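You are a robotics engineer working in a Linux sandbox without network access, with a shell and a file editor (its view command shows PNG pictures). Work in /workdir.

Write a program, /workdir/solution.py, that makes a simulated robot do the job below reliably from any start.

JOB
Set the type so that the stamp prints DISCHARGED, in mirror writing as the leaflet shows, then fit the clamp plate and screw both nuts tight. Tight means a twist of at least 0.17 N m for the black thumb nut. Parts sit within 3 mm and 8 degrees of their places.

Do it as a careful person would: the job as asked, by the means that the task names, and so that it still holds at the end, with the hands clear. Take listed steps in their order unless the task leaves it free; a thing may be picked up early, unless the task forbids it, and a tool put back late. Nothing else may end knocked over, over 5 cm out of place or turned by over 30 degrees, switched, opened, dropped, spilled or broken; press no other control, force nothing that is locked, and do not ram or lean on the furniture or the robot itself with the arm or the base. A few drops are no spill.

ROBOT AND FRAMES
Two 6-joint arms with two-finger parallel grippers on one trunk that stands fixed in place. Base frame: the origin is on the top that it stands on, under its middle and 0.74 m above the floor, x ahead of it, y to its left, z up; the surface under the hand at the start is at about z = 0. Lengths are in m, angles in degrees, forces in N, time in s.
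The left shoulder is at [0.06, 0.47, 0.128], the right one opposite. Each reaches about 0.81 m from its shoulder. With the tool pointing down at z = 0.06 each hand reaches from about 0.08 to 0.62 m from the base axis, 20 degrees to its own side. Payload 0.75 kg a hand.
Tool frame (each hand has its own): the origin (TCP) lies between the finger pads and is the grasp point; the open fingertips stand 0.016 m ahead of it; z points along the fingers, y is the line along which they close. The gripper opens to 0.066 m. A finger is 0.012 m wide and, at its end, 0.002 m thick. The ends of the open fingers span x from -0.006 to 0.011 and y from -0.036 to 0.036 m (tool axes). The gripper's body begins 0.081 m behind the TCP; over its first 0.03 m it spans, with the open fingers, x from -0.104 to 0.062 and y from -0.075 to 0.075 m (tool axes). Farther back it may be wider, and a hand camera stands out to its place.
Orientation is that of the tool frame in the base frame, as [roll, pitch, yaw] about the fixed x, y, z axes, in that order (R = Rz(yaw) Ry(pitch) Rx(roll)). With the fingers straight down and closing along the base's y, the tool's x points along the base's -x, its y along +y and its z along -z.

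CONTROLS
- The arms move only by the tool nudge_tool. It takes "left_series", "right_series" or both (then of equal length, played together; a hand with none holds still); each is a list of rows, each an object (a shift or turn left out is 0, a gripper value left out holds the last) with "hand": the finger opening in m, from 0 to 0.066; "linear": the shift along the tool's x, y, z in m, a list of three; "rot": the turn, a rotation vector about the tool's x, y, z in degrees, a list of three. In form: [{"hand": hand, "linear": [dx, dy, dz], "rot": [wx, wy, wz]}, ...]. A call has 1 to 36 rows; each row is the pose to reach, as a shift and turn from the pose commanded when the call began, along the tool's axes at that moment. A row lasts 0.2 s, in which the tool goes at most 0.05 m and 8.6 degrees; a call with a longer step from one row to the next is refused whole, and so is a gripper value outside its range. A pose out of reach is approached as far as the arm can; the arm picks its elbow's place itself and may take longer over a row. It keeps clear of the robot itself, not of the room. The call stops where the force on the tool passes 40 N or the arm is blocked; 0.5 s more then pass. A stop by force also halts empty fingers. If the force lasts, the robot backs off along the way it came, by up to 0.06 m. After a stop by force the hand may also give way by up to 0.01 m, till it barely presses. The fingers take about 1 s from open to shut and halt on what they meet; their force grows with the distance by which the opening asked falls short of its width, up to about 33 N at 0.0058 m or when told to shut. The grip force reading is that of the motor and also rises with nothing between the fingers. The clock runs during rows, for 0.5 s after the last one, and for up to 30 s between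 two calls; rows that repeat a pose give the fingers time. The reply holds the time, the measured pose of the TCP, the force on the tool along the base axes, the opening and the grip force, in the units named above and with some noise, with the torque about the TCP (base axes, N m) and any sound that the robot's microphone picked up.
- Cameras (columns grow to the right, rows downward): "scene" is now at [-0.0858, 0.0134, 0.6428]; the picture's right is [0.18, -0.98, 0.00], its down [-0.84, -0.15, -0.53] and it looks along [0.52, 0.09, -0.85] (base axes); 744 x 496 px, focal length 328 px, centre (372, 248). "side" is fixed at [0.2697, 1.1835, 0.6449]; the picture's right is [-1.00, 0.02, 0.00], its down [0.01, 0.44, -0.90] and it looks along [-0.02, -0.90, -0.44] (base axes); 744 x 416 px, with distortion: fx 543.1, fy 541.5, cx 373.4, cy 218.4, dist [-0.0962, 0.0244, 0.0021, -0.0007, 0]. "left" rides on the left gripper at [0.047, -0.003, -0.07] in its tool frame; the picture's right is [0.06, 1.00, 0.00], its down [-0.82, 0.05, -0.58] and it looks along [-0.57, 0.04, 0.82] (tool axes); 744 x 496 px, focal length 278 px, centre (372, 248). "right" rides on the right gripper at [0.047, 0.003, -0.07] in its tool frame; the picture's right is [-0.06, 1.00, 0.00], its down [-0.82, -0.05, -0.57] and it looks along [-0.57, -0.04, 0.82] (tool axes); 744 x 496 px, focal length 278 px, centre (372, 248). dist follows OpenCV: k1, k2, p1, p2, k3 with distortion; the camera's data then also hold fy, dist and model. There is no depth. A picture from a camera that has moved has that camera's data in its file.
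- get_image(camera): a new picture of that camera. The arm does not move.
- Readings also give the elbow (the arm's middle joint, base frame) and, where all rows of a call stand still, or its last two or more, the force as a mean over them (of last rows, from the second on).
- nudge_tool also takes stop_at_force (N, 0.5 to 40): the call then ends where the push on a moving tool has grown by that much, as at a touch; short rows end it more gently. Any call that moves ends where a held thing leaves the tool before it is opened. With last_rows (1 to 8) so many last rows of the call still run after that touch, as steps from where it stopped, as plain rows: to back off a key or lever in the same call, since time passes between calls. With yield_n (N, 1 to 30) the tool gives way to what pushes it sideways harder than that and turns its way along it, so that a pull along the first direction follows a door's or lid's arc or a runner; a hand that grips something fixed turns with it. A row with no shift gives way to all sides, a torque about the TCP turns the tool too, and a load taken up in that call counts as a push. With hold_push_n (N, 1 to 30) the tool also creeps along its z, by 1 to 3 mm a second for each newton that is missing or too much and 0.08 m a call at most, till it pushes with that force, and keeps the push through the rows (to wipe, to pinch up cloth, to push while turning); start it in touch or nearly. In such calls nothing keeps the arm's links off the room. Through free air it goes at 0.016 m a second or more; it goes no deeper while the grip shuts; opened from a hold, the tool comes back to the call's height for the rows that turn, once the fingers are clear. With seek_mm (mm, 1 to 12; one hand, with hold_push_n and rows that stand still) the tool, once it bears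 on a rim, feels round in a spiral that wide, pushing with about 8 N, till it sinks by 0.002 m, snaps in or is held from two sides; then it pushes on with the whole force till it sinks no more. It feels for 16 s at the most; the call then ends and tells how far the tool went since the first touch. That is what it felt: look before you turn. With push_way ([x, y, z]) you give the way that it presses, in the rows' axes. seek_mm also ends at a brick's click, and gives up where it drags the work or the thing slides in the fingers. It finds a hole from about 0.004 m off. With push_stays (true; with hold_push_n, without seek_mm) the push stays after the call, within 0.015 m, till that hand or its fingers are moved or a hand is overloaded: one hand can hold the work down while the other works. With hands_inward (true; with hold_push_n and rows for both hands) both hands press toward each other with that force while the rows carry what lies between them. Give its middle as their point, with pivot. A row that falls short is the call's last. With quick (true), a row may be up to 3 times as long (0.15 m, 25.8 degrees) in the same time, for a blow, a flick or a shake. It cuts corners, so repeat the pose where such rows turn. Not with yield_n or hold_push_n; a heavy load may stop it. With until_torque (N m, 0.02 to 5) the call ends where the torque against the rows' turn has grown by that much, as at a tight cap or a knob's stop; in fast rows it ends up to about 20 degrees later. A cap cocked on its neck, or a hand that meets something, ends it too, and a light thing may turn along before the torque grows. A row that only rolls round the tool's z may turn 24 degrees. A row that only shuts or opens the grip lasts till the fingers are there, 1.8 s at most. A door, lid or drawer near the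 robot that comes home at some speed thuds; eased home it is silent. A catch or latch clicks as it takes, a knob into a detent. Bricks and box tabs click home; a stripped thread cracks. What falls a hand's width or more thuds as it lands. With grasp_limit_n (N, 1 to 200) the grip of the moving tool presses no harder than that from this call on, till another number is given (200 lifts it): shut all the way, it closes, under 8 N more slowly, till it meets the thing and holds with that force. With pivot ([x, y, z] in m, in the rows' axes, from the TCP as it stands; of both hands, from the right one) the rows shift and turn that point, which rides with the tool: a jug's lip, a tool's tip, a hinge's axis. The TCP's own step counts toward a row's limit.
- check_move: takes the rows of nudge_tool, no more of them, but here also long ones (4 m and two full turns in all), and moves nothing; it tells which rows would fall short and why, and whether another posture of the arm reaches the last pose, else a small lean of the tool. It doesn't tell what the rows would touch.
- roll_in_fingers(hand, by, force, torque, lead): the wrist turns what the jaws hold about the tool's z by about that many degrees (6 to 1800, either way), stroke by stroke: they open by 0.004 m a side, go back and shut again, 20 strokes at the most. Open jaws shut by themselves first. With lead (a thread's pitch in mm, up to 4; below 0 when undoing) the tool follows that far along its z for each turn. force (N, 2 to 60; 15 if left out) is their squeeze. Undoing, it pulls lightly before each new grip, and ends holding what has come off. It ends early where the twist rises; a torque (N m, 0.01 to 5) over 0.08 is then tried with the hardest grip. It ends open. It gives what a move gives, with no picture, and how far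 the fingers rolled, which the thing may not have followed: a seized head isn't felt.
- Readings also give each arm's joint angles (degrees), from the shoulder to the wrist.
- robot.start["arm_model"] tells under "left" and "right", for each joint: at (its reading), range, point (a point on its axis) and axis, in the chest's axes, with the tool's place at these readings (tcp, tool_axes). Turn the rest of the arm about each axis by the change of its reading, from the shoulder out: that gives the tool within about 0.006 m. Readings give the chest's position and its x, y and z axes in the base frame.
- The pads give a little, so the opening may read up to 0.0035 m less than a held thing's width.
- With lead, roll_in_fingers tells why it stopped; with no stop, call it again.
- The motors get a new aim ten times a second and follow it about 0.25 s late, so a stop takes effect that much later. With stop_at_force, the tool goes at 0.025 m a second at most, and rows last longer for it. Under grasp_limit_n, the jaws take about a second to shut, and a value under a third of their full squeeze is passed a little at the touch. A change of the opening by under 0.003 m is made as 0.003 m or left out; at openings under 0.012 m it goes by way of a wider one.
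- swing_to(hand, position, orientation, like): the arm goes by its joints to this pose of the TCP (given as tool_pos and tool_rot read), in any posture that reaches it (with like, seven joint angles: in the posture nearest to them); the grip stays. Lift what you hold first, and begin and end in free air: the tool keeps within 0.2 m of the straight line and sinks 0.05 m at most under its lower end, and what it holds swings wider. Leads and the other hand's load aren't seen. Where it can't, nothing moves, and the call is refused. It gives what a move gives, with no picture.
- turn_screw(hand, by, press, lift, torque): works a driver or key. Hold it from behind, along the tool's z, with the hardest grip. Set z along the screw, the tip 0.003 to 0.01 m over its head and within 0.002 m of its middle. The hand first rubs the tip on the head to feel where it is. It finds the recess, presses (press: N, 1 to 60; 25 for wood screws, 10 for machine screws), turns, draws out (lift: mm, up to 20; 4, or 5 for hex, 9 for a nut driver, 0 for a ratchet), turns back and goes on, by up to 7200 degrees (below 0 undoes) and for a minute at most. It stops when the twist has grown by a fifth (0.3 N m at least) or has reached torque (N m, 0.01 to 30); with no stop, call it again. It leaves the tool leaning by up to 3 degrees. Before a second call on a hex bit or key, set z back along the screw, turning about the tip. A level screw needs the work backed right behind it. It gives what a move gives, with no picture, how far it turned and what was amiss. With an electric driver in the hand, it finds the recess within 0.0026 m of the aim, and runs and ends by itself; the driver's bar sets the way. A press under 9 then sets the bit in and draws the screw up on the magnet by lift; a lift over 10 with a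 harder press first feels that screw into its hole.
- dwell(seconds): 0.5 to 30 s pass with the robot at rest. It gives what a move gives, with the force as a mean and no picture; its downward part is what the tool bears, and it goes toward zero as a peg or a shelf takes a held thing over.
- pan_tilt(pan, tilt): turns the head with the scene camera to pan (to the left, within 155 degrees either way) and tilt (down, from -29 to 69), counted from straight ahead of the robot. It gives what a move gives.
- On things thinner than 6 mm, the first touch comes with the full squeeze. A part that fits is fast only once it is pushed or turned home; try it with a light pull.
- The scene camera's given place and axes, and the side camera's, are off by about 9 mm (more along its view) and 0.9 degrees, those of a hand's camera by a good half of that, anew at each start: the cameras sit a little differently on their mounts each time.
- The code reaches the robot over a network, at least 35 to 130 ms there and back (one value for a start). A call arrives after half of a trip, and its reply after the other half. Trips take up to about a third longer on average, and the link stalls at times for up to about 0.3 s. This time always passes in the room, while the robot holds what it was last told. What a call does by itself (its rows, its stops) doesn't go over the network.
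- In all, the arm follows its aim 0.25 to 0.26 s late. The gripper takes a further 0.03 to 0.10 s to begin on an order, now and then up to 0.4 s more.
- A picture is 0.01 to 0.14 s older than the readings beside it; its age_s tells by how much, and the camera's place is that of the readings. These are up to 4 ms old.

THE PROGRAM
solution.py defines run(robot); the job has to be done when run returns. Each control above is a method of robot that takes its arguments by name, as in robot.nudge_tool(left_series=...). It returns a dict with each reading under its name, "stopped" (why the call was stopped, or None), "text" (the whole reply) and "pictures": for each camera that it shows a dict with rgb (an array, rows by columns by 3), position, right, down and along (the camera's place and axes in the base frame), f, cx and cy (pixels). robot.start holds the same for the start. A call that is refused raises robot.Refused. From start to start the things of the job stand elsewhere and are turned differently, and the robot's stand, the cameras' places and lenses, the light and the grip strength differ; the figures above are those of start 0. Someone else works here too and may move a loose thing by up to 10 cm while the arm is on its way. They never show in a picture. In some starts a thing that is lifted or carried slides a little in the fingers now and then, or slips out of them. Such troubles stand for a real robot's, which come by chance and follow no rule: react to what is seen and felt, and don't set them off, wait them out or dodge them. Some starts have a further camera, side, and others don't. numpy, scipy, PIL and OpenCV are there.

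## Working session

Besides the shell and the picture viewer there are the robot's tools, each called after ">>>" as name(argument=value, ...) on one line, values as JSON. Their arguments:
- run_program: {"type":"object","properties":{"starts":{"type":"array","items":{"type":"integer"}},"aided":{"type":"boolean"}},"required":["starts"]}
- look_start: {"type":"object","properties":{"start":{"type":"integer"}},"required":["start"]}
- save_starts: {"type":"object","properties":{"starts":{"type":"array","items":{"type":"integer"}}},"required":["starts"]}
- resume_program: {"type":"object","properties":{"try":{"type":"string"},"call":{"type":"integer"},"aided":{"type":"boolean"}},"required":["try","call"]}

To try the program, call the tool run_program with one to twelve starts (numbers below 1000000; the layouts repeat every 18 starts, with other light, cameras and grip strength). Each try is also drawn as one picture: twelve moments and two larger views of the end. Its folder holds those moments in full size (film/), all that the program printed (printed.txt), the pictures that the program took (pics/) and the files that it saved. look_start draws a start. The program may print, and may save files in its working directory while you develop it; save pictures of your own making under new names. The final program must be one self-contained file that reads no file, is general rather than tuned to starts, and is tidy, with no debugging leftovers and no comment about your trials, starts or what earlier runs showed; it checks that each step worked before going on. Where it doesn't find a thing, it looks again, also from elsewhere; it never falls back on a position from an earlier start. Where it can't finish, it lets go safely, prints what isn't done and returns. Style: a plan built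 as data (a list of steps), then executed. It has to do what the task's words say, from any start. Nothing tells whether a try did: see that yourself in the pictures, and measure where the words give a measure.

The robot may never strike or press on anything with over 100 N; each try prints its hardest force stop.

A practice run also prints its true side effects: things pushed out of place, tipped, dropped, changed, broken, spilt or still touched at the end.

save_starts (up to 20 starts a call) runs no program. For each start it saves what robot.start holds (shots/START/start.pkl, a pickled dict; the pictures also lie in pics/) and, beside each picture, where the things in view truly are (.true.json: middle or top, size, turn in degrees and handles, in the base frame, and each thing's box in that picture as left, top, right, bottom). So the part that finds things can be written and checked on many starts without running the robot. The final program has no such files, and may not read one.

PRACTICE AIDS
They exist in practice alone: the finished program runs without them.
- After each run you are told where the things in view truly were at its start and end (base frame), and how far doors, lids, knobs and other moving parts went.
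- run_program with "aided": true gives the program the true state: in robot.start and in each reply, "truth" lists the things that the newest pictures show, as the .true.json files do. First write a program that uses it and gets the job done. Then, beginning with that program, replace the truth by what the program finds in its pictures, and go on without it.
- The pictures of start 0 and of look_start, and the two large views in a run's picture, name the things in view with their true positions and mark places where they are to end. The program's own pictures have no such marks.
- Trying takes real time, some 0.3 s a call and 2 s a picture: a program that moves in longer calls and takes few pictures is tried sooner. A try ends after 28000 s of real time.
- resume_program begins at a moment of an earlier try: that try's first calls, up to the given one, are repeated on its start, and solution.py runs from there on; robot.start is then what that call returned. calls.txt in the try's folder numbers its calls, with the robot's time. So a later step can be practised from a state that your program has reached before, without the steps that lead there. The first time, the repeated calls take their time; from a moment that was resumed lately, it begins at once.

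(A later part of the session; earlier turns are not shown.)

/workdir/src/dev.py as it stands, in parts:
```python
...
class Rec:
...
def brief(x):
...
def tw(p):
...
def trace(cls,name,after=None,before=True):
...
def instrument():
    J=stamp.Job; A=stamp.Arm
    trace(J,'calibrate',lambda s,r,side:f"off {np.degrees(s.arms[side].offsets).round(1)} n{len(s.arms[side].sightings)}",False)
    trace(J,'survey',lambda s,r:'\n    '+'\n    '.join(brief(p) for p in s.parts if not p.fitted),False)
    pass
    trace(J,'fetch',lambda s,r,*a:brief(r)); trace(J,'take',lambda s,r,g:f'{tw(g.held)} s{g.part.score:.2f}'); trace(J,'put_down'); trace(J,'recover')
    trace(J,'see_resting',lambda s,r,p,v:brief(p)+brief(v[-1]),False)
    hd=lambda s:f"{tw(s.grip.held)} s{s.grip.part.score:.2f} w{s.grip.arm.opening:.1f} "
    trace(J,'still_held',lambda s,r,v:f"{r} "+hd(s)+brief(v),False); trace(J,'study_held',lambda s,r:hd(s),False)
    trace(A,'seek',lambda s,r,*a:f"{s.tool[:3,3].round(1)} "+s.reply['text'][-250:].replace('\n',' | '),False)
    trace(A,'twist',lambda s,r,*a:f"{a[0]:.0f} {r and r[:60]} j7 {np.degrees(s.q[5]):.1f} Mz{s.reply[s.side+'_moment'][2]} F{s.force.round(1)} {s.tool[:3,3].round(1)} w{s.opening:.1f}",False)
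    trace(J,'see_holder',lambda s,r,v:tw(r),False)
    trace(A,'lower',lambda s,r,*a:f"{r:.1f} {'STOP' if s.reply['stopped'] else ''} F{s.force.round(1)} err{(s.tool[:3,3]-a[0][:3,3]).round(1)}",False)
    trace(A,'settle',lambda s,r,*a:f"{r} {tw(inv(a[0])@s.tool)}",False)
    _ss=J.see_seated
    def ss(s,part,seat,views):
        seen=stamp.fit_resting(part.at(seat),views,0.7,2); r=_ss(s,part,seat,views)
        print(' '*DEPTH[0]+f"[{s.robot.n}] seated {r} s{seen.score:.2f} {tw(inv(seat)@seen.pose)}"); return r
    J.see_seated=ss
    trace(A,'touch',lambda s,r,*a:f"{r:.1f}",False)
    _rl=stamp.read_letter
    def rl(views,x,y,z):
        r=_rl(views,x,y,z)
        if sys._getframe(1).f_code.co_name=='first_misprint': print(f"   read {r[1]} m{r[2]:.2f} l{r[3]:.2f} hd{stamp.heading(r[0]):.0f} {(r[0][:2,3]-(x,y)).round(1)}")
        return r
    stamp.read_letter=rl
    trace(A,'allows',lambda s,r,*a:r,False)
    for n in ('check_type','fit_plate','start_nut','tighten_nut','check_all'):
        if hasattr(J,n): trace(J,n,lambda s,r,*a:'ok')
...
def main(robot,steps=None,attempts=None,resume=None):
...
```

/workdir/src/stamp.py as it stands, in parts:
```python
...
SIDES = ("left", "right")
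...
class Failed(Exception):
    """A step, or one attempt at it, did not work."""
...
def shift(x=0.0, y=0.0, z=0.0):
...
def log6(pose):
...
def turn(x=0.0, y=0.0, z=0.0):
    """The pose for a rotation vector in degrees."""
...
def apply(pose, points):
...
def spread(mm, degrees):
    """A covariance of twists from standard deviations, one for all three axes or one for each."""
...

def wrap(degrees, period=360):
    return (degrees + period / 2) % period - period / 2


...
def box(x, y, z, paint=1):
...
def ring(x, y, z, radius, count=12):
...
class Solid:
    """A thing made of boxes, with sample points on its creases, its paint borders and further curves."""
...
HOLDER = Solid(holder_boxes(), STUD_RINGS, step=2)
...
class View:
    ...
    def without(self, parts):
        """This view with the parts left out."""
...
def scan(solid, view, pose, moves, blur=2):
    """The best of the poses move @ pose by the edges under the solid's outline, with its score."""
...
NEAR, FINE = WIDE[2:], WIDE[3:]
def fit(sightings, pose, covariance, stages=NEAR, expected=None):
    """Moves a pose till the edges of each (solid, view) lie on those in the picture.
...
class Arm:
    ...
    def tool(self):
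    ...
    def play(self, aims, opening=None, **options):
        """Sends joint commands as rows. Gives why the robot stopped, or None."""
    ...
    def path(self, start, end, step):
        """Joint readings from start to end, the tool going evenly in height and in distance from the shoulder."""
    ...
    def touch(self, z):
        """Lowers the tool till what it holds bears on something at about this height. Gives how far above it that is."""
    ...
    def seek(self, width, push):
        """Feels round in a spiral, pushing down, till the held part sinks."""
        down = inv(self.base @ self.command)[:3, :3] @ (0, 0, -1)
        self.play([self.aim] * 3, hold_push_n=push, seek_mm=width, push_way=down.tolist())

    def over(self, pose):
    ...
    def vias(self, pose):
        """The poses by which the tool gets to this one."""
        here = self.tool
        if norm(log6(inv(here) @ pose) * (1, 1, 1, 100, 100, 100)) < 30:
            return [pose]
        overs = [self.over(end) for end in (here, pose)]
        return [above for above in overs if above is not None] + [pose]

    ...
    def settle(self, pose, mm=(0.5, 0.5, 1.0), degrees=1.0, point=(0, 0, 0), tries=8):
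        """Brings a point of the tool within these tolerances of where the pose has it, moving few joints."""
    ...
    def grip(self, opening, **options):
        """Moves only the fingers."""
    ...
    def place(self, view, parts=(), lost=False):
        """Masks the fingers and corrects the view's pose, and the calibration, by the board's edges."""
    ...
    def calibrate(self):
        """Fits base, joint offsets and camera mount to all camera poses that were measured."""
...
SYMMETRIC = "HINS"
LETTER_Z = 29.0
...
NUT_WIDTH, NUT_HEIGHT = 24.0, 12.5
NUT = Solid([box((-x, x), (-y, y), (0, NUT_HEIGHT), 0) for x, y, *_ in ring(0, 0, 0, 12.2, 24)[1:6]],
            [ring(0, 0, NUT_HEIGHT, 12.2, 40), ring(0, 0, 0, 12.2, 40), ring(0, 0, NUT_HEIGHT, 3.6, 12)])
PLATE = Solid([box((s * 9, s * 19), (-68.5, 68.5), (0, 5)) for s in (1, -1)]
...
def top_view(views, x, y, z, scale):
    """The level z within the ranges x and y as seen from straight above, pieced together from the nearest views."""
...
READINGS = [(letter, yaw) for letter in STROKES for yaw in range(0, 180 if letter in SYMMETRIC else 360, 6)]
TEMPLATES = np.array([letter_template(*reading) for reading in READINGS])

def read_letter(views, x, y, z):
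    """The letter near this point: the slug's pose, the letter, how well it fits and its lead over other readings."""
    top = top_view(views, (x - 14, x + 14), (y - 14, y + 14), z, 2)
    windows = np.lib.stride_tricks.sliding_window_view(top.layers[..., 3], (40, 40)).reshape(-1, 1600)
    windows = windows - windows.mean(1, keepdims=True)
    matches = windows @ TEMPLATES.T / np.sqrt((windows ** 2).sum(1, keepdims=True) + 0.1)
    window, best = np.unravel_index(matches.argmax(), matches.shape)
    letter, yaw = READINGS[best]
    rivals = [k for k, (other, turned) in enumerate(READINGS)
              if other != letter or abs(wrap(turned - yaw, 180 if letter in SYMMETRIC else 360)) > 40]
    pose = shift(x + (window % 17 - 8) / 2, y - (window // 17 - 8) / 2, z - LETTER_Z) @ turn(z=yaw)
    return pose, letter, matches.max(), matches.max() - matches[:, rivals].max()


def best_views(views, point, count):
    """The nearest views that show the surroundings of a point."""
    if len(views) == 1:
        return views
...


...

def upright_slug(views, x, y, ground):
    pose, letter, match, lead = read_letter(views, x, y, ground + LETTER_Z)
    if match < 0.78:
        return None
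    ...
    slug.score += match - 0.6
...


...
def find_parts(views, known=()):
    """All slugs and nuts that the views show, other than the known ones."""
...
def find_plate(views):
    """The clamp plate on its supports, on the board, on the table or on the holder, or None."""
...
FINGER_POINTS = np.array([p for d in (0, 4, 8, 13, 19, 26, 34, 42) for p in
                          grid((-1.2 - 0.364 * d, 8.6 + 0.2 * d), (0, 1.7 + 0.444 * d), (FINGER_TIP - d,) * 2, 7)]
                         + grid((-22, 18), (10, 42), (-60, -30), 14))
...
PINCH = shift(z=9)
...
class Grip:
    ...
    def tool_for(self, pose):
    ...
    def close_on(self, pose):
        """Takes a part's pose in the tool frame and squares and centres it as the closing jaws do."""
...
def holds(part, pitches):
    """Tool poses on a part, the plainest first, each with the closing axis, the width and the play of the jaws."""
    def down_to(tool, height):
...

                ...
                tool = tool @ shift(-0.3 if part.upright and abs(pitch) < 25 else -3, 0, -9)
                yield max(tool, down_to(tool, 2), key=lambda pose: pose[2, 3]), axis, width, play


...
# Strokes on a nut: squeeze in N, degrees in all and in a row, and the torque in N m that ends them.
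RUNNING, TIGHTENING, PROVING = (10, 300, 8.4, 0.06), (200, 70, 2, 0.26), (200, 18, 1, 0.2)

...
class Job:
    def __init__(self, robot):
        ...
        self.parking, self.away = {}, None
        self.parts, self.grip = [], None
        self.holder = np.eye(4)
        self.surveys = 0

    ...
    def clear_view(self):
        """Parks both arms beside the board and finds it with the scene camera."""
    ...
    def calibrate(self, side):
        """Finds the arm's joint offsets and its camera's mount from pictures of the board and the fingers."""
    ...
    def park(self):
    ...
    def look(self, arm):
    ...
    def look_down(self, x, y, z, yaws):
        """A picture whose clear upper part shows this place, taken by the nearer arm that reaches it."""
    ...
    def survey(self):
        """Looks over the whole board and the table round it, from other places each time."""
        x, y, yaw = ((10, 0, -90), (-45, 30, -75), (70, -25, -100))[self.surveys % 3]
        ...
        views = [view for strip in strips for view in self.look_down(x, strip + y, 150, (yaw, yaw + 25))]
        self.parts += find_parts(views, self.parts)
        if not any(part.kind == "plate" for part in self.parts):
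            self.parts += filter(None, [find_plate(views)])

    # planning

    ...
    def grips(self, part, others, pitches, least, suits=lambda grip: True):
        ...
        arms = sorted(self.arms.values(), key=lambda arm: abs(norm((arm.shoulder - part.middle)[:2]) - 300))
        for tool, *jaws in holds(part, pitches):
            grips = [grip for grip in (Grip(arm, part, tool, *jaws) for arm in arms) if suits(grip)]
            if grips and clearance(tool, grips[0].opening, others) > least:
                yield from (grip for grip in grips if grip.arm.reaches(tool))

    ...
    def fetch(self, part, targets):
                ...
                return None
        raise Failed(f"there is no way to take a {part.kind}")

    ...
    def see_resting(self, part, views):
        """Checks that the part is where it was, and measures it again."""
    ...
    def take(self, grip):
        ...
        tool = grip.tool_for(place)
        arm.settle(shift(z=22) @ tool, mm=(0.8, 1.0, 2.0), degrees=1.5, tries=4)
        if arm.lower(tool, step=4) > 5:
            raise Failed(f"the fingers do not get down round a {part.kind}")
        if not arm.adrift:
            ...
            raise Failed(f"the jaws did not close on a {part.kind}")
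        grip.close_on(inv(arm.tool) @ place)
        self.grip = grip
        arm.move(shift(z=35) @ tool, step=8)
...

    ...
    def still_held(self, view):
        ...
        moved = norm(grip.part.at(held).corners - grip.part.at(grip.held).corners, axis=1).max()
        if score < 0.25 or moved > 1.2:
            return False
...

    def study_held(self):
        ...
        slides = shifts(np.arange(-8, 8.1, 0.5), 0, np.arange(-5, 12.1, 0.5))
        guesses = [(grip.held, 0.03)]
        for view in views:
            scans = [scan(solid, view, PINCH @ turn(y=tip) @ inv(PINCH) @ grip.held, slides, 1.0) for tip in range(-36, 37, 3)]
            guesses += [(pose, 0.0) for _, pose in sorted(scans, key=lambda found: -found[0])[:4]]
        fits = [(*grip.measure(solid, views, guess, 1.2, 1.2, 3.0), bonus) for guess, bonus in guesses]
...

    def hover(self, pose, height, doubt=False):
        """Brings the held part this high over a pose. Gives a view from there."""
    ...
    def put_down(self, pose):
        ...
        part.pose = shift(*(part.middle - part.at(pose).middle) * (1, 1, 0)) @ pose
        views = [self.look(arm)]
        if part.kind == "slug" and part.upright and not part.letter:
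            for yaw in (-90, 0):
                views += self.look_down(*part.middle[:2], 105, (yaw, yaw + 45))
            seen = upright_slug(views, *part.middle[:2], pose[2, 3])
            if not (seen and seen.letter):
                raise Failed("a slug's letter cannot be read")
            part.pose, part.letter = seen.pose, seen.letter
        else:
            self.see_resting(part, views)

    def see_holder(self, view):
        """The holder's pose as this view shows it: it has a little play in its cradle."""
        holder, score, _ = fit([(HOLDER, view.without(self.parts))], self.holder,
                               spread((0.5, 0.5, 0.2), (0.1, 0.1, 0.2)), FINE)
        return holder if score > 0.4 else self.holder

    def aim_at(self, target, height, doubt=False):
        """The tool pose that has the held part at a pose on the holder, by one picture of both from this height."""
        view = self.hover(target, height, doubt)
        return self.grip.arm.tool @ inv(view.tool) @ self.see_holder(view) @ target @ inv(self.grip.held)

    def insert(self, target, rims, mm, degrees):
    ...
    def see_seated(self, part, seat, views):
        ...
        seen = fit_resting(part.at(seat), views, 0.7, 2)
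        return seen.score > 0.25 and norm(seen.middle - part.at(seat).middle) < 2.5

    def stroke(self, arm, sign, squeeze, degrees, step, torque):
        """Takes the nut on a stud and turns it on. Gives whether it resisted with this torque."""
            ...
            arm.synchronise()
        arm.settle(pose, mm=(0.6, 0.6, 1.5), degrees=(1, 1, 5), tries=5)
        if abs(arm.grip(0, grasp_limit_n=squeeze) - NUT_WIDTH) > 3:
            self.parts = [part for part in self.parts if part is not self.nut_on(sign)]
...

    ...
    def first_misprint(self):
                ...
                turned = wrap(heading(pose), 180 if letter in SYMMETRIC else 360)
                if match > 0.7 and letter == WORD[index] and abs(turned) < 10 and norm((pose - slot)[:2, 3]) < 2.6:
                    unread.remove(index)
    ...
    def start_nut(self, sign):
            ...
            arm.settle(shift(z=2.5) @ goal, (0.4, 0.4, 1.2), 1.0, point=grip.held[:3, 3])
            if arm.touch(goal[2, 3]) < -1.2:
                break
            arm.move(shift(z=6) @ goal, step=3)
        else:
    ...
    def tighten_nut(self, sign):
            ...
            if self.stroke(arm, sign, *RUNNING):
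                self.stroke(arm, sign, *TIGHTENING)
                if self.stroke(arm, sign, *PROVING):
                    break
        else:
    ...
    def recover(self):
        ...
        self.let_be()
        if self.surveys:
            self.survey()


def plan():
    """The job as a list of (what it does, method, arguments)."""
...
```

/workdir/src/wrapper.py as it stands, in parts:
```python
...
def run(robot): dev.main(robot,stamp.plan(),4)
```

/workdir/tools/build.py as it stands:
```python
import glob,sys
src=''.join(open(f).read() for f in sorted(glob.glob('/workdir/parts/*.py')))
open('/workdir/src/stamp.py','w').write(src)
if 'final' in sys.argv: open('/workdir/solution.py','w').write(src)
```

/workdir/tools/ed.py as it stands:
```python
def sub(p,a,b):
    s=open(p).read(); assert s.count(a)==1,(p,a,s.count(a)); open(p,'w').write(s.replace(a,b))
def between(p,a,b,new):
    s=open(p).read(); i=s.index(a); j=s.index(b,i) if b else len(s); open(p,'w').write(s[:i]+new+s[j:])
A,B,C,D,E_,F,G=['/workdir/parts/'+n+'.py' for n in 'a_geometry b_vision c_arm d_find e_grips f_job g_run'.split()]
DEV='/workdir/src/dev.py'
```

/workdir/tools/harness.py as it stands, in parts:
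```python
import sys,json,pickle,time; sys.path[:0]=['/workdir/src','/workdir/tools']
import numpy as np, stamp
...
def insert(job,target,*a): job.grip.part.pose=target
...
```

```bash
cd /workdir && cat > /tmp/e.py <<'E'
import sys; sys.path.insert(0,'/workdir/tools')
from ed import *
# nut model
sub(D,'''NUT = Solid([box((-x, x), (-y, y), (0, NUT_HEIGHT), 0) for x, y, *_ in ring(0, 0, 0, 12.2, 24)[1:6]],
            [ring(0, 0, NUT_HEIGHT, 12.2, 40), ring(0, 0, 0, 12.2, 40), ring(0, 0, NUT_HEIGHT, 3.6, 12)])''',
'''NUT = Solid([box((-x, x), (-y, y), (0, NUT_HEIGHT), 0) for x, y, *_ in ring(0, 0, 0, 12.1, 24)[1:6]],
            [ring(0, 0, NUT_HEIGHT, 12.2, 40), ring(0, 0, 0.7, 12.2, 40), ring(0, 0, NUT_HEIGHT, 3.6, 12)])''')
# reading with a reach
between(D,'def read_letter(','def best_views(','''def read_letter(views, x, y, z, reach=4):
    """The letter near this point: the slug's pose, the letter, how well it fits and its lead over other readings."""
    span = np.array([-10 - reach, 10 + reach])
    windows = np.lib.stride_tricks.sliding_window_view(top_view(views, x + span, y + span, z, 2).layers[..., 3], (40, 40))
    windows = windows.reshape(-1, 1600) - windows.mean((2, 3)).reshape(-1, 1)
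    matches = windows @ TEMPLATES.T / np.sqrt((windows ** 2).sum(1, keepdims=True) + 0.1)
    window, best = np.unravel_index(matches.argmax(), matches.shape)
    letter, yaw = READINGS[best]
    rivals = [k for k, (other, turned) in enumerate(READINGS)
              if other != letter or abs(wrap(turned - yaw, 180 if letter in SYMMETRIC else 360)) > 40]
    row, column = divmod(window, 4 * reach + 1)
    pose = shift(x + column / 2 - reach, y - row / 2 + reach, z - LETTER_Z) @ turn(z=yaw)
    return pose, letter, matches.max(), matches.max() - matches[:, rivals].max()


''')
sub(D,'''def upright_slug(views, x, y, ground):
    pose, letter, match, lead = read_letter(views, x, y, ground + LETTER_Z)''','''def upright_slug(views, x, y, ground, reach=4):
    pose, letter, match, lead = read_letter(views, x, y, ground + LETTER_Z, reach)''')
# grips off the foot
sub(E_,'''                yield max(tool, down_to(tool, 2), key=lambda pose: pose[2, 3]), axis, width, play
''','''                tool = max(tool, down_to(tool, 2), key=lambda pose: pose[2, 3])
                _, across, along = apply(inv(part.pose) @ tool, FINGER_POINTS).T
                if axis or along[abs(across) < 6.5].min(initial=99) > 9.8:
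                    yield tool, axis, width, play
''')
sub(C,'''        """Feels round in a spiral, pushing down, till the held part sinks."""
        down = inv(self.base @ self.command)[:3, :3] @ (0, 0, -1)
        self.play([self.aim] * 3, hold_push_n=push, seek_mm=width, push_way=down.tolist())
''','''        """Feels round in a spiral, pushing down. Gives whether the held part sank or could not be moved aside."""
        before, down = self.tool, inv(self.base @ self.command)[:3, :3] @ (0, 0, -1)
        self.play([self.aim] * 3, hold_push_n=push, seek_mm=width, push_way=down.tolist())
        way = (self.tool - before)[:3, 3]
        return way[2] < -1.3 or norm(way[:2]) < 1.5
''')
sub(F,'''RUNNING, TIGHTENING, PROVING = (10, 300, 8.4, 0.06), (200, 70, 2, 0.26), (200, 18, 1, 0.2)''',
'''RUNNING, TIGHTENING, PROVING = (12, 300, 8.4, 0.06), (200, 36, 2, 0.3), (200, 18, 1, 0.2)''')
sub(F,'''        self.parts, self.grip = [], None
        self.holder = np.eye(4)
''','''        self.parts, self.grip, self.missed_grips = [], None, []
''')
sub(F,'''        """Looks over the whole board and the table round it, from other places each time."""''',
'''        """Looks over the board and the table, from other places each time. Gives whether the board is in its place."""''')
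sub(F,'''        self.parts += find_parts(views, self.parts)
        if not any(part.kind == "plate" for part in self.parts):
            self.parts += filter(None, [find_plate(views)])
''','''        self.parts += find_parts(views, self.parts)
        if not any(part.kind == "plate" for part in self.parts):
            self.parts += filter(None, [find_plate(views)])
        return np.median([view.score for view in views]) > 0.55
''')
sub(F,'''        for tool, *jaws in holds(part, pitches):
            grips =''','''        for tool, *jaws in holds(part, pitches):
            if any(apart(tool, missed) < 4 for missed in self.missed_grips):
                continue
            grips =''')
sub(A,'''def wrap(degrees''','''def apart(pose, other):
    """How far two poses are apart, a degree counting like 1.75 mm."""
    return norm(log6(inv(pose) @ other) * (1, 1, 1, 100, 100, 100))


def wrap(degrees''')
sub(C,'''        if norm(log6(inv(here) @ pose) * (1, 1, 1, 100, 100, 100)) < 30:''','''        if apart(here, pose) < 30:''')
sub(F,'apart(tool, missed) < 4','apart(tool, missed) < 7')
sub(F,'''        raise Failed(f"there is no way to take a {part.kind}")''','''        self.missed_grips = []
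        raise Failed(f"there is no way to take a {part.kind}")''')
sub(F,'''        arm.settle(shift(z=22) @ tool, mm=(0.8, 1.0, 2.0), degrees=1.5, tries=4)
''','''        arm.settle(shift(z=22) @ tool, mm=(0.8, 1.0, 2.0), degrees=1.5, tries=4)
        self.missed_grips.append(grip.tool_for(part.pose))
''')
sub(F,'''        grip.close_on(inv(arm.tool) @ place)
''','''        self.missed_grips.pop()
        grip.close_on(inv(arm.tool) @ place)
''')
sub(F,'''        if score < 0.25 or moved > 1.2:''','''        if score < (0.17 if grip.part.kind == "nut" else 0.25) or moved > 1.2:''')
sub(F,'''        guesses = [(grip.held, 0.03)]
        for view in views:
            scans = [scan(solid, view, PINCH @ turn(y=tip) @ inv(PINCH) @ grip.held, slides, 1.0) for tip in range(-36, 37, 3)]
''','''        tips = [PINCH @ turn(y=tip) @ inv(PINCH) for tip in ((0,) if part.kind == "nut" else range(-36, 37, 3))]
        guesses = [(grip.held, 0.03)]
        for view in views:
            scans = [scan(solid, view, tip @ grip.held, slides, 1.0) for tip in tips]
''')
between(F,'''        views = [self.look(arm)]
        if part.kind == "slug" and part.upright''','''    def aim_at''','''        if part.kind == "slug" and part.upright and not part.letter:
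            x, y, _ = part.middle
            views = [view for yaw in (-90, 0) for view in self.look_down(x, y, 105, (yaw, yaw + 45))]
            seen = upright_slug(views, x, y, pose[2, 3], reach=9)
            if not (seen and seen.letter):
                raise Failed("a slug's letter cannot be read")
            part.pose, part.letter = seen.pose, seen.letter
        else:
            self.see_resting(part, [self.look(arm)])

    def see_holder(self, view):
        """The holder's pose as this view shows it, in the arm's reckoning: it has a little play in its cradle."""
        holder, score, _ = fit([(HOLDER, view.without(self.parts))], np.eye(4),
                               spread((0.5, 0.5, 0.2), (0.1, 0.1, 0.2)), FINE)
        return self.away.tool @ inv(view.tool) @ (holder if score > 0.4 else np.eye(4))

''')
sub(F,'''        view = self.hover(target, height, doubt)
        return self.grip.arm.tool @ inv(view.tool) @ self.see_holder(view) @ target @ inv(self.grip.held)
''','''        return self.see_holder(self.hover(target, height, doubt)) @ target @ inv(self.grip.held)
''')
sub(F,'seen.score > 0.25 and','seen.score > 0.33 and')
sub(F,'if match > 0.7 and letter','if match > 0.56 and letter')
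sub(F,'''        arm.settle(pose, mm=(0.6, 0.6, 1.5), degrees=(1, 1, 5), tries=5)
''','''        pose[:3, 3] = apply(self.see_holder(self.look(arm)), pose[:3, 3])
        arm.settle(pose, mm=(0.6, 0.6, 1.5), degrees=(1, 1, 5), tries=5)
''')
sub(F,'''            if arm.touch(goal[2, 3]) < -1.2:
                break
''','''            if arm.touch(goal[2, 3]) < -1.6 or (arm.seek(4, 8) and arm.tool[2, 3] < goal[2, 3] + 0.8):
                break
''')
sub(F,'''                self.stroke(arm, sign, *TIGHTENING)
''','''                self.stroke(arm, sign, *TIGHTENING)
                self.stroke(arm, sign, *TIGHTENING)
''')
sub(F,'''        if self.surveys:
            self.survey()
''','''        if self.surveys and not self.survey():
            self.park()
            self.clear_view()
            for side in SIDES:
                self.calibrate(side)
            self.survey()
''')
sub(DEV,"trace(J,'see_holder',lambda s,r,v:tw(r),False)","trace(J,'see_holder',lambda s,r,v:f'{tw(r)} {brief(v)}',False)")
sub(DEV,'''f"{s.tool[:3,3].round(1)} "+s.reply['text'][-250:].replace('\\n',' | ')''','''f"{r} {s.tool[:3,3].round(1)} "+str([v for k,v in s.reply.items() if 'since' in k])+(s.reply['stopped'] or '')[28:60]''')
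E
python /tmp/e.py && python tools/build.py && cp src/wrapper.py solution.py && cat solution.py && OMP_NUM_THREADS=1 python tools/harness.py 1 0 4 8 11 13 16
```

```text
import sys; sys.path.insert(0,'/workdir/src')
import dev,stamp
def run(robot): dev.main(robot,stamp.plan(),4)
 0 [285.  25.] D:r0/27 I:l0/1n>l46/1^l0/27 S:r0/27 C:l0/18 H:l0/15 A:r0/27 R:l0/27 G:l10/2 E:l0/27 D:r15/6 P:l0/4 n:r0/1R n:l10/1>l0/2L  | 16 picks 2s
 4 [335.  75.] D:r10/27 I:l0/27 S:l33/1^r33/1^r52/1^r10/26 C:l0/27 H:l0/10 A:r0/27>l0/5 R:l0/27 G:r0/10>l0/5 E:l0/27 D:r0/27>l0/5 P:l0/4 n:r0/0R n:r30/1>l0/2L  | 20 picks 3s
 8 [235. -25.] D:r0/27 I:l0/1>l46/0^l10/20 S:r0/7 C:l33/1^l0/27 H:l0/13 A:r0/22 R:l0/27 G:r0/10 E:l0/27 D:r10/-1>r52/1^r0/19 P:r0/4 n:r0/2R n:l0/2L  | 18 picks 2s
11 [185. -25.] D:r0/25 I:l10/26 S:r0/27 C:l0/27 H:l0/7 A:r0/27 R:l0/27 G:r15/1 E:l28/-4^l0/27 D:r33/1^r0/27 P:r0/4 n:r0/2R n:l0/2L  | 15 picks 1s
13 [185.  25.] D:r0/11 I:l0/11 S:l33/1^r33/1^r0/22 C:l0/27 H:l0/22 A:r0/27 R:l0/27 G:r0/14 E:l10/23>l0/27 D:r10/25 P:l0/4 n:r0/2R n:l0/2L  | 16 picks 1s
16 [185.  25.] D:r0/12 I:l0/27 S:r0/27 C:l33/1^l0/27 H:l0/6 A:r10/16 R:l0/19 G:l10/2 E:l0/27 D:r10/15 P:l0/4 n:r0/0R n:l0/2L  | 14 picks 1s
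```

>>> run_program(starts=[0,11,13,23,24,25])

```text
start 0: the program ran to its end; ended at 117 s after 52 calls; force stops 0; side effects: none; picture: runs/026_start0/film.png
truly, at the start (base frame, m): letter d slug middle [0.355, -0.239, 0.025], turned 127.0 degrees; letter i slug middle [0.2, 0.381, 0.006], turned -85.0 degrees; letter s slug middle [0.183, -0.283, 0.025], turned -138.0 degrees; letter c slug middle [0.404, 0.284, 0.025], turned 98.0 degrees; letter h slug middle [0.345, 0.239, 0.025], turned 152.0 degrees; letter a slug middle [0.279, -0.251, 0.025], turned -109.0 degrees; letter r slug middle [0.404, 0.333, 0.025], turned -109.0 degrees; letter g slug middle [0.205, 0.008, 0.025], turned 62.0 degrees; letter e slug middle [0.352, 0.288, 0.025], turned -56.0 degrees; letter d slug middle [0.415, -0.291, 0.025], turned 41.0 degrees; brass clamp plate middle [0.395, 0.025, 0.021], turned -90.0 degrees; black thumb nut middle [0.292, 0.167, 0.016], turned -3.0 degrees; black thumb nut middle [0.247, -0.114, 0.016], turned -168.0 degrees; stamp holder middle [0.285, 0.025, 0.053], turned -90.0 degrees; letter n slug middle [0.33, -0.155, 0.025], turned -90.0 degrees; stamp board middle [0.305, 0.025, 0.032], turned -90.0 degrees
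truly, at the end (base frame, m): letter d slug middle [0.355, -0.239, 0.025], turned 127.0 degrees; letter i slug middle [0.2, 0.381, 0.006], turned -85.0 degrees; letter s slug middle [0.183, -0.283, 0.025], turned -138.0 degrees; letter c slug middle [0.404, 0.284, 0.025], turned 98.0 degrees; letter h slug middle [0.345, 0.239, 0.025], turned 152.0 degrees; letter a slug middle [0.279, -0.251, 0.025], turned -109.0 degrees; letter r slug middle [0.404, 0.333, 0.025], turned -109.0 degrees; letter g slug middle [0.205, 0.008, 0.025], turned 62.0 degrees; letter e slug middle [0.352, 0.288, 0.025], turned -56.0 degrees; letter d slug middle [0.415, -0.291, 0.025], turned 41.0 degrees; brass clamp plate middle [0.395, 0.025, 0.021], turned -90.0 degrees; black thumb nut middle [0.292, 0.167, 0.016], turned -3.0 degrees; black thumb nut middle [0.247, -0.114, 0.016], turned -168.0 degrees; letter t slug middle [0.23, 0.205, 0.025], turned -90.0 degrees; stamp holder middle [0.285, 0.025, 0.053], turned -90.0 degrees; letter n slug middle [0.33, -0.155, 0.025], turned -90.0 degrees
^^^^^^
  File "/workdir/src/stamp.py", line 1682, in attempt
    action()
    ~~~~~~^^
  File "/workdir/src/dev.py", line 141, in g
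    return f(job,*a)
  File "/workdir/src/dev.py", line 82, in g
    try: r=f(s,*a,**k)
           ~^^^^^^^^^^
  File "/workdir/src/stamp.py", line 1258, in survey
    self.parts += find_parts(views, self.parts)
                  ~~~~~~~~~~^^^^^^^^^^^^^^^^^^^
  File "/workdir/src/stamp.py", line 994, in find_parts
    found += [upright_slug(views, *place, level) for place in places if can_rest(*place, level)]
              ~~~~~~~~~~~~^^^^^^^^^^^^^^^^^^^^^^
  File "/workdir/src/stamp.py", line 931, in upright_slug
    pose, letter, match, lead = read_letter(views, x, y, ground + LETTER_Z, reach)
                                ~~~~~~~~~~~^^^^^^^^^^^^^^^^^^^^^^^^^^^^^^^^^^^^^^^
TypeError: instrument.<locals>.rl() takes 4 positional arguments but 5 were given

start 11: the program ran to its end; ended at 116 s after 52 calls; force stops 0; side effects: none; picture: runs/026_start11/film.png
truly, at the start (base frame, m): letter d slug middle [0.281, -0.38, 0.006], turned -107.0 degrees; letter i slug middle [0.278, 0.262, 0.025], turned -151.0 degrees; letter s slug middle [0.162, -0.269, 0.025], turned 59.0 degrees; letter c slug middle [0.183, 0.221, 0.025], turned -153.0 degrees; letter h slug middle [0.168, 0.153, 0.025], turned -112.0 degrees; letter a slug middle [0.285, -0.297, 0.025], turned 107.0 degrees; letter r slug middle [0.123, 0.295, 0.025], turned -54.0 degrees; letter g slug middle [0.139, -0.138, 0.025], turned 169.0 degrees; letter e slug middle [0.174, 0.322, 0.006], turned 142.0 degrees; letter d slug middle [0.189, -0.341, 0.025], turned -167.0 degrees; brass clamp plate middle [0.295, -0.025, 0.021], turned -90.0 degrees; black thumb nut middle [0.26, 0.186, 0.016], turned 115.0 degrees; black thumb nut middle [0.11, -0.094, 0.016], turned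 174.0 degrees; letter n slug middle [0.23, -0.205, 0.025], turned -90.0 degrees; stamp leaflet middle [0.445, -0.025, 0.133], turned -90.0 degrees; stamp holder middle [0.185, -0.025, 0.053], turned -90.0 degrees
truly, at the end (base frame, m): letter d slug middle [0.281, -0.38, 0.006], turned -107.0 degrees; letter i slug middle [0.278, 0.262, 0.025], turned -151.0 degrees; letter s slug middle [0.162, -0.269, 0.025], turned 59.0 degrees; letter c slug middle [0.183, 0.221, 0.025], turned -153.0 degrees; letter h slug middle [0.168, 0.153, 0.025], turned -112.0 degrees; letter a slug middle [0.285, -0.297, 0.025], turned 107.0 degrees; letter r slug middle [0.123, 0.295, 0.025], turned -54.0 degrees; letter g slug middle [0.139, -0.138, 0.025], turned 169.0 degrees; letter e slug middle [0.174, 0.322, 0.006], turned 142.0 degrees; letter d slug middle [0.189, -0.341, 0.025], turned -167.0 degrees; brass clamp plate middle [0.295, -0.025, 0.021], turned -90.0 degrees; black thumb nut middle [0.26, 0.186, 0.016], turned 115.0 degrees; black thumb nut middle [0.11, -0.094, 0.016], turned 174.0 degrees; letter t slug middle [0.13, 0.155, 0.025], turned -90.0 degrees; letter n slug middle [0.23, -0.205, 0.025], turned -90.0 degrees; stamp holder middle [0.185, -0.025, 0.053], turned -90.0 degrees
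^^^^^^
  File "/workdir/src/stamp.py", line 1682, in attempt
    action()
    ~~~~~~^^
  File "/workdir/src/dev.py", line 141, in g
    return f(job,*a)
  File "/workdir/src/dev.py", line 82, in g
    try: r=f(s,*a,**k)
           ~^^^^^^^^^^
  File "/workdir/src/stamp.py", line 1258, in survey
    self.parts += find_parts(views, self.parts)
                  ~~~~~~~~~~^^^^^^^^^^^^^^^^^^^
  File "/workdir/src/stamp.py", line 994, in find_parts
    found += [upright_slug(views, *place, level) for place in places if can_rest(*place, level)]
              ~~~~~~~~~~~~^^^^^^^^^^^^^^^^^^^^^^
  File "/workdir/src/stamp.py", line 931, in upright_slug
    pose, letter, match, lead = read_letter(views, x, y, ground + LETTER_Z, reach)
                                ~~~~~~~~~~~^^^^^^^^^^^^^^^^^^^^^^^^^^^^^^^^^^^^^^^
TypeError: instrument.<locals>.rl() takes 4 positional arguments but 5 were given

start 13: the program ran to its end; ended at 121 s after 52 calls; force stops 0; side effects: none; picture: runs/026_start13/film.png
truly, at the start (base frame, m): letter d slug middle [0.301, -0.207, 0.025], turned -147.0 degrees; letter i slug middle [0.23, 0.344, 0.025], turned -74.0 degrees; letter s slug middle [0.264, -0.331, 0.006], turned 131.0 degrees; letter c slug middle [0.273, 0.333, 0.025], turned 29.0 degrees; letter h slug middle [0.258, 0.223, 0.025], turned -70.0 degrees; letter a slug middle [0.326, -0.242, 0.025], turned -106.0 degrees; letter r slug middle [0.367, 0.324, 0.006], turned -150.0 degrees; letter g slug middle [0.11, -0.177, 0.025], turned 170.0 degrees; letter e slug middle [0.127, 0.351, 0.025], turned -178.0 degrees; letter d slug middle [0.156, -0.295, 0.025], turned 96.0 degrees; brass clamp plate middle [0.295, 0.025, 0.021], turned -90.0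 degrees; black thumb nut middle [0.111, 0.031, 0.016], turned 101.0 degrees; black thumb nut middle [0.247, -0.051, 0.016], turned 21.0 degrees; stamp leaflet middle [0.445, 0.025, 0.133], turned -90.0 degrees; stamp holder middle [0.185, 0.025, 0.053], turned -90.0 degrees; letter n slug middle [0.23, -0.155, 0.025], turned -90.0 degrees
truly, at the end (base frame, m): letter d slug middle [0.301, -0.207, 0.025], turned -147.0 degrees; letter i slug middle [0.23, 0.344, 0.025], turned -74.0 degrees; letter s slug middle [0.264, -0.331, 0.006], turned 131.0 degrees; letter c slug middle [0.273, 0.333, 0.025], turned 29.0 degrees; letter h slug middle [0.258, 0.223, 0.025], turned -70.0 degrees; letter a slug middle [0.326, -0.242, 0.025], turned -106.0 degrees; letter r slug middle [0.367, 0.324, 0.006], turned -150.0 degrees; letter g slug middle [0.11, -0.177, 0.025], turned 170.0 degrees; letter e slug middle [0.127, 0.351, 0.025], turned -178.0 degrees; letter d slug middle [0.156, -0.295, 0.025], turned 96.0 degrees; brass clamp plate middle [0.295, 0.025, 0.021], turned -90.0 degrees; black thumb nut middle [0.111, 0.031, 0.016], turned 101.0 degrees; black thumb nut middle [0.247, -0.051, 0.016], turned 21.0 degrees; letter t slug middle [0.13, 0.205, 0.025], turned -90.0 degrees; stamp holder middle [0.185, 0.025, 0.053], turned -90.0 degrees; letter n slug middle [0.23, -0.155, 0.025], turned -90.0 degrees
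^^^^^^
  File "/workdir/src/stamp.py", line 1682, in attempt
    action()
    ~~~~~~^^
  File "/workdir/src/dev.py", line 141, in g
    return f(job,*a)
  File "/workdir/src/dev.py", line 82, in g
    try: r=f(s,*a,**k)
           ~^^^^^^^^^^
  File "/workdir/src/stamp.py", line 1258, in survey
    self.parts += find_parts(views, self.parts)
                  ~~~~~~~~~~^^^^^^^^^^^^^^^^^^^
  File "/workdir/src/stamp.py", line 994, in find_parts
    found += [upright_slug(views, *place, level) for place in places if can_rest(*place, level)]
              ~~~~~~~~~~~~^^^^^^^^^^^^^^^^^^^^^^
  File "/workdir/src/stamp.py", line 931, in upright_slug
    pose, letter, match, lead = read_letter(views, x, y, ground + LETTER_Z, reach)
                                ~~~~~~~~~~~^^^^^^^^^^^^^^^^^^^^^^^^^^^^^^^^^^^^^^^
TypeError: instrument.<locals>.rl() takes 4 positional arguments but 5 were given

start 23: the program ran to its end; ended at 119 s after 52 calls; force stops 0; side effects: none; picture: runs/026_start23/film.png
truly, at the start (base frame, m): letter d slug middle [0.147, -0.291, 0.025], turned 88.0 degrees; letter i slug middle [0.175, 0.247, 0.025], turned 101.0 degrees; letter s slug middle [0.33, -0.307, 0.025], turned 36.0 degrees; letter c slug middle [0.163, 0.289, 0.025], turned 134.0 degrees; letter h slug middle [0.145, 0.113, 0.025], turned 138.0 degrees; letter a slug middle [0.245, -0.382, 0.006], turned 135.0 degrees; letter r slug middle [0.102, 0.258, 0.025], turned 29.0 degrees; letter g slug middle [0.125, -0.046, 0.025], turned -43.0 degrees; letter e slug middle [0.305, 0.286, 0.025], turned -80.0 degrees; letter d slug middle [0.282, -0.308, 0.025], turned 109.0 degrees; brass clamp plate middle [0.295, -0.025, 0.021], turned -90.0 degrees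; black thumb nut middle [0.254, 0.186, 0.016], turned 16.0 degrees; black thumb nut middle [0.3, -0.215, 0.016], turned -90.0 degrees; stamp holder middle [0.185, -0.025, 0.053], turned -90.0 degrees; stamp leaflet middle [0.445, -0.025, 0.133], turned -90.0 degrees; stamp board middle [0.205, -0.025, 0.032], turned -90.0 degrees
truly, at the end (base frame, m): letter d slug middle [0.147, -0.291, 0.025], turned 88.0 degrees; letter i slug middle [0.175, 0.247, 0.025], turned 101.0 degrees; letter s slug middle [0.33, -0.307, 0.025], turned 36.0 degrees; letter c slug middle [0.163, 0.289, 0.025], turned 134.0 degrees; letter h slug middle [0.145, 0.113, 0.025], turned 138.0 degrees; letter a slug middle [0.245, -0.382, 0.006], turned 135.0 degrees; letter r slug middle [0.102, 0.258, 0.025], turned 29.0 degrees; letter g slug middle [0.125, -0.046, 0.025], turned -43.0 degrees; letter e slug middle [0.305, 0.286, 0.025], turned -80.0 degrees; letter d slug middle [0.282, -0.308, 0.025], turned 109.0 degrees; brass clamp plate middle [0.295, -0.025, 0.021], turned -90.0 degrees; black thumb nut middle [0.254, 0.186, 0.016], turned 16.0 degrees; black thumb nut middle [0.3, -0.215, 0.016], turned -90.0 degrees; letter t slug middle [0.13, 0.155, 0.025], turned -90.0 degrees; letter n slug middle [0.23, -0.205, 0.025], turned -90.0 degrees; stamp holder middle [0.185, -0.025, 0.053], turned -90.0 degrees
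^^^^^^
  File "/workdir/src/stamp.py", line 1682, in attempt
    action()
    ~~~~~~^^
  File "/workdir/src/dev.py", line 141, in g
    return f(job,*a)
  File "/workdir/src/dev.py", line 82, in g
    try: r=f(s,*a,**k)
           ~^^^^^^^^^^
  File "/workdir/src/stamp.py", line 1258, in survey
    self.parts += find_parts(views, self.parts)
                  ~~~~~~~~~~^^^^^^^^^^^^^^^^^^^
  File "/workdir/src/stamp.py", line 994, in find_parts
    found += [upright_slug(views, *place, level) for place in places if can_rest(*place, level)]
              ~~~~~~~~~~~~^^^^^^^^^^^^^^^^^^^^^^
  File "/workdir/src/stamp.py", line 931, in upright_slug
    pose, letter, match, lead = read_letter(views, x, y, ground + LETTER_Z, reach)
                                ~~~~~~~~~~~^^^^^^^^^^^^^^^^^^^^^^^^^^^^^^^^^^^^^^^
TypeError: instrument.<locals>.rl() takes 4 positional arguments but 5 were given

start 24: the program ran to its end; ended at 118 s after 52 calls; force stops 0; side effects: none; picture: runs/026_start24/film.png
truly, at the start (base frame, m): letter d slug middle [0.183, -0.284, 0.025], turned -7.0 degrees; letter i slug middle [0.251, 0.29, 0.025], turned 89.0 degrees; letter s slug middle [0.235, -0.261, 0.025], turned 116.0 degrees; letter c slug middle [0.358, 0.218, 0.025], turned -4.0 degrees; letter h slug middle [0.288, -0.024, 0.025], turned 149.0 degrees; letter a slug middle [0.37, -0.304, 0.025], turned -121.0 degrees; letter r slug middle [0.409, 0.277, 0.006], turned 146.0 degrees; letter g slug middle [0.181, -0.071, 0.025], turned 75.0 degrees; letter e slug middle [0.325, 0.294, 0.025], turned 62.0 degrees; letter d slug middle [0.387, -0.27, 0.025], turned -73.0 degrees; brass clamp plate middle [0.345, -0.025, 0.021], turned -90.0 degrees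; black thumb nut middle [0.173, 0.12, 0.016], turned -91.0 degrees; black thumb nut middle [0.286, -0.166, 0.016], turned 27.0 degrees; stamp holder middle [0.235, -0.025, 0.053], turned -90.0 degrees; stamp leaflet middle [0.495, -0.025, 0.133], turned -90.0 degrees; letter t slug middle [0.18, 0.155, 0.025], turned -90.0 degrees
truly, at the end (base frame, m): letter d slug middle [0.183, -0.284, 0.025], turned -7.0 degrees; letter i slug middle [0.251, 0.29, 0.025], turned 89.0 degrees; letter s slug middle [0.235, -0.261, 0.025], turned 116.0 degrees; letter c slug middle [0.358, 0.218, 0.025], turned -4.0 degrees; letter h slug middle [0.288, -0.024, 0.025], turned 149.0 degrees; letter a slug middle [0.37, -0.304, 0.025], turned -121.0 degrees; letter r slug middle [0.409, 0.277, 0.006], turned 146.0 degrees; letter g slug middle [0.181, -0.071, 0.025], turned 75.0 degrees; letter e slug middle [0.325, 0.294, 0.025], turned 62.0 degrees; letter d slug middle [0.387, -0.27, 0.025], turned -73.0 degrees; brass clamp plate middle [0.345, -0.025, 0.021], turned -90.0 degrees; black thumb nut middle [0.173, 0.12, 0.016], turned -91.0 degrees; black thumb nut middle [0.286, -0.166, 0.016], turned 27.0 degrees; letter t slug middle [0.18, 0.155, 0.025], turned -90.0 degrees; letter n slug middle [0.28, -0.205, 0.025], turned -90.0 degrees; stamp holder middle [0.235, -0.025, 0.053], turned -90.0 degrees
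^^^^^^
  File "/workdir/src/stamp.py", line 1682, in attempt
    action()
    ~~~~~~^^
  File "/workdir/src/dev.py", line 141, in g
    return f(job,*a)
  File "/workdir/src/dev.py", line 82, in g
    try: r=f(s,*a,**k)
           ~^^^^^^^^^^
  File "/workdir/src/stamp.py", line 1258, in survey
    self.parts += find_parts(views, self.parts)
                  ~~~~~~~~~~^^^^^^^^^^^^^^^^^^^
  File "/workdir/src/stamp.py", line 994, in find_parts
    found += [upright_slug(views, *place, level) for place in places if can_rest(*place, level)]
              ~~~~~~~~~~~~^^^^^^^^^^^^^^^^^^^^^^
  File "/workdir/src/stamp.py", line 931, in upright_slug
    pose, letter, match, lead = read_letter(views, x, y, ground + LETTER_Z, reach)
                                ~~~~~~~~~~~^^^^^^^^^^^^^^^^^^^^^^^^^^^^^^^^^^^^^^^
TypeError: instrument.<locals>.rl() takes 4 positional arguments but 5 were given

start 25: the program ran to its end; ended at 121 s after 52 calls; force stops 0; side effects: none; picture: runs/026_start25/film.png
truly, at the start (base frame, m): letter d slug middle [0.152, -0.334, 0.006], turned 127.0 degrees; letter i slug middle [0.306, 0.326, 0.025], turned 24.0 degrees; letter s slug middle [0.288, -0.261, 0.025], turned -102.0 degrees; letter c slug middle [0.18, 0.286, 0.025], turned -158.0 degrees; letter h slug middle [0.124, 0.026, 0.025], turned 77.0 degrees; letter a slug middle [0.094, -0.286, 0.025], turned -128.0 degrees; letter r slug middle [0.265, 0.294, 0.025], turned -56.0 degrees; letter g slug middle [0.115, -0.06, 0.025], turned -100.0 degrees; letter e slug middle [0.227, 0.345, 0.025], turned -167.0 degrees; letter d slug middle [0.093, -0.24, 0.025], turned -109.0 degrees; brass clamp plate middle [0.295, 0.025, 0.021], turned -90.0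 degrees; black thumb nut middle [0.176, 0.214, 0.016], turned -161.0 degrees; black thumb nut middle [0.139, -0.121, 0.016], turned 179.0 degrees; stamp leaflet middle [0.445, 0.025, 0.133], turned -90.0 degrees; letter n slug middle [0.23, -0.155, 0.025], turned -90.0 degrees; stamp holder middle [0.185, 0.025, 0.053], turned -90.0 degrees
truly, at the end (base frame, m): letter d slug middle [0.152, -0.334, 0.006], turned 127.0 degrees; letter i slug middle [0.306, 0.326, 0.025], turned 24.0 degrees; letter s slug middle [0.288, -0.261, 0.025], turned -102.0 degrees; letter c slug middle [0.18, 0.286, 0.025], turned -158.0 degrees; letter h slug middle [0.124, 0.026, 0.025], turned 77.0 degrees; letter a slug middle [0.094, -0.286, 0.025], turned -128.0 degrees; letter r slug middle [0.265, 0.294, 0.025], turned -56.0 degrees; letter g slug middle [0.115, -0.06, 0.025], turned -100.0 degrees; letter e slug middle [0.227, 0.345, 0.025], turned -167.0 degrees; letter d slug middle [0.093, -0.24, 0.025], turned -109.0 degrees; brass clamp plate middle [0.295, 0.025, 0.021], turned -90.0 degrees; black thumb nut middle [0.176, 0.214, 0.016], turned -161.0 degrees; black thumb nut middle [0.139, -0.121, 0.016], turned 179.0 degrees; letter t slug middle [0.13, 0.205, 0.025], turned -90.0 degrees; stamp holder middle [0.185, 0.025, 0.053], turned -90.0 degrees; letter n slug middle [0.23, -0.155, 0.025], turned -90.0 degrees
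^^^^^^
  File "/workdir/src/stamp.py", line 1682, in attempt
    action()
    ~~~~~~^^
  File "/workdir/src/dev.py", line 141, in g
    return f(job,*a)
  File "/workdir/src/dev.py", line 82, in g
    try: r=f(s,*a,**k)
           ~^^^^^^^^^^
  File "/workdir/src/stamp.py", line 1258, in survey
    self.parts += find_parts(views, self.parts)
                  ~~~~~~~~~~^^^^^^^^^^^^^^^^^^^
  File "/workdir/src/stamp.py", line 994, in find_parts
    found += [upright_slug(views, *place, level) for place in places if can_rest(*place, level)]
              ~~~~~~~~~~~~^^^^^^^^^^^^^^^^^^^^^^
  File "/workdir/src/stamp.py", line 931, in upright_slug
    pose, letter, match, lead = read_letter(views, x, y, ground + LETTER_Z, reach)
                                ~~~~~~~~~~~^^^^^^^^^^^^^^^^^^^^^^^^^^^^^^^^^^^^^^^
TypeError: instrument.<locals>.rl() takes 4 positional arguments but 5 were given
```

```bash
cd /workdir && python - <<'E'
import sys; sys.path.insert(0,'tools')
from ed import *
sub(DEV,"def rl(views,x,y,z):\n        r=_rl(views,x,y,z)","def rl(views,x,y,z,*a):\n        r=_rl(views,x,y,z,*a)")
open('src/wrapper.py','w').write("import sys; sys.path.insert(0,'/workdir/src')\nimport dev,stamp\ndef run(robot): dev.main(robot,stamp.plan(),5)\n")
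E
cp src/wrapper.py solution.py; rm -rf runs/026_*/views runs/00* runs/01[0-8]*; df -h /workdir | tail -1
```

```text
/dev/vda        252G  3.3G   78G   5% /
```

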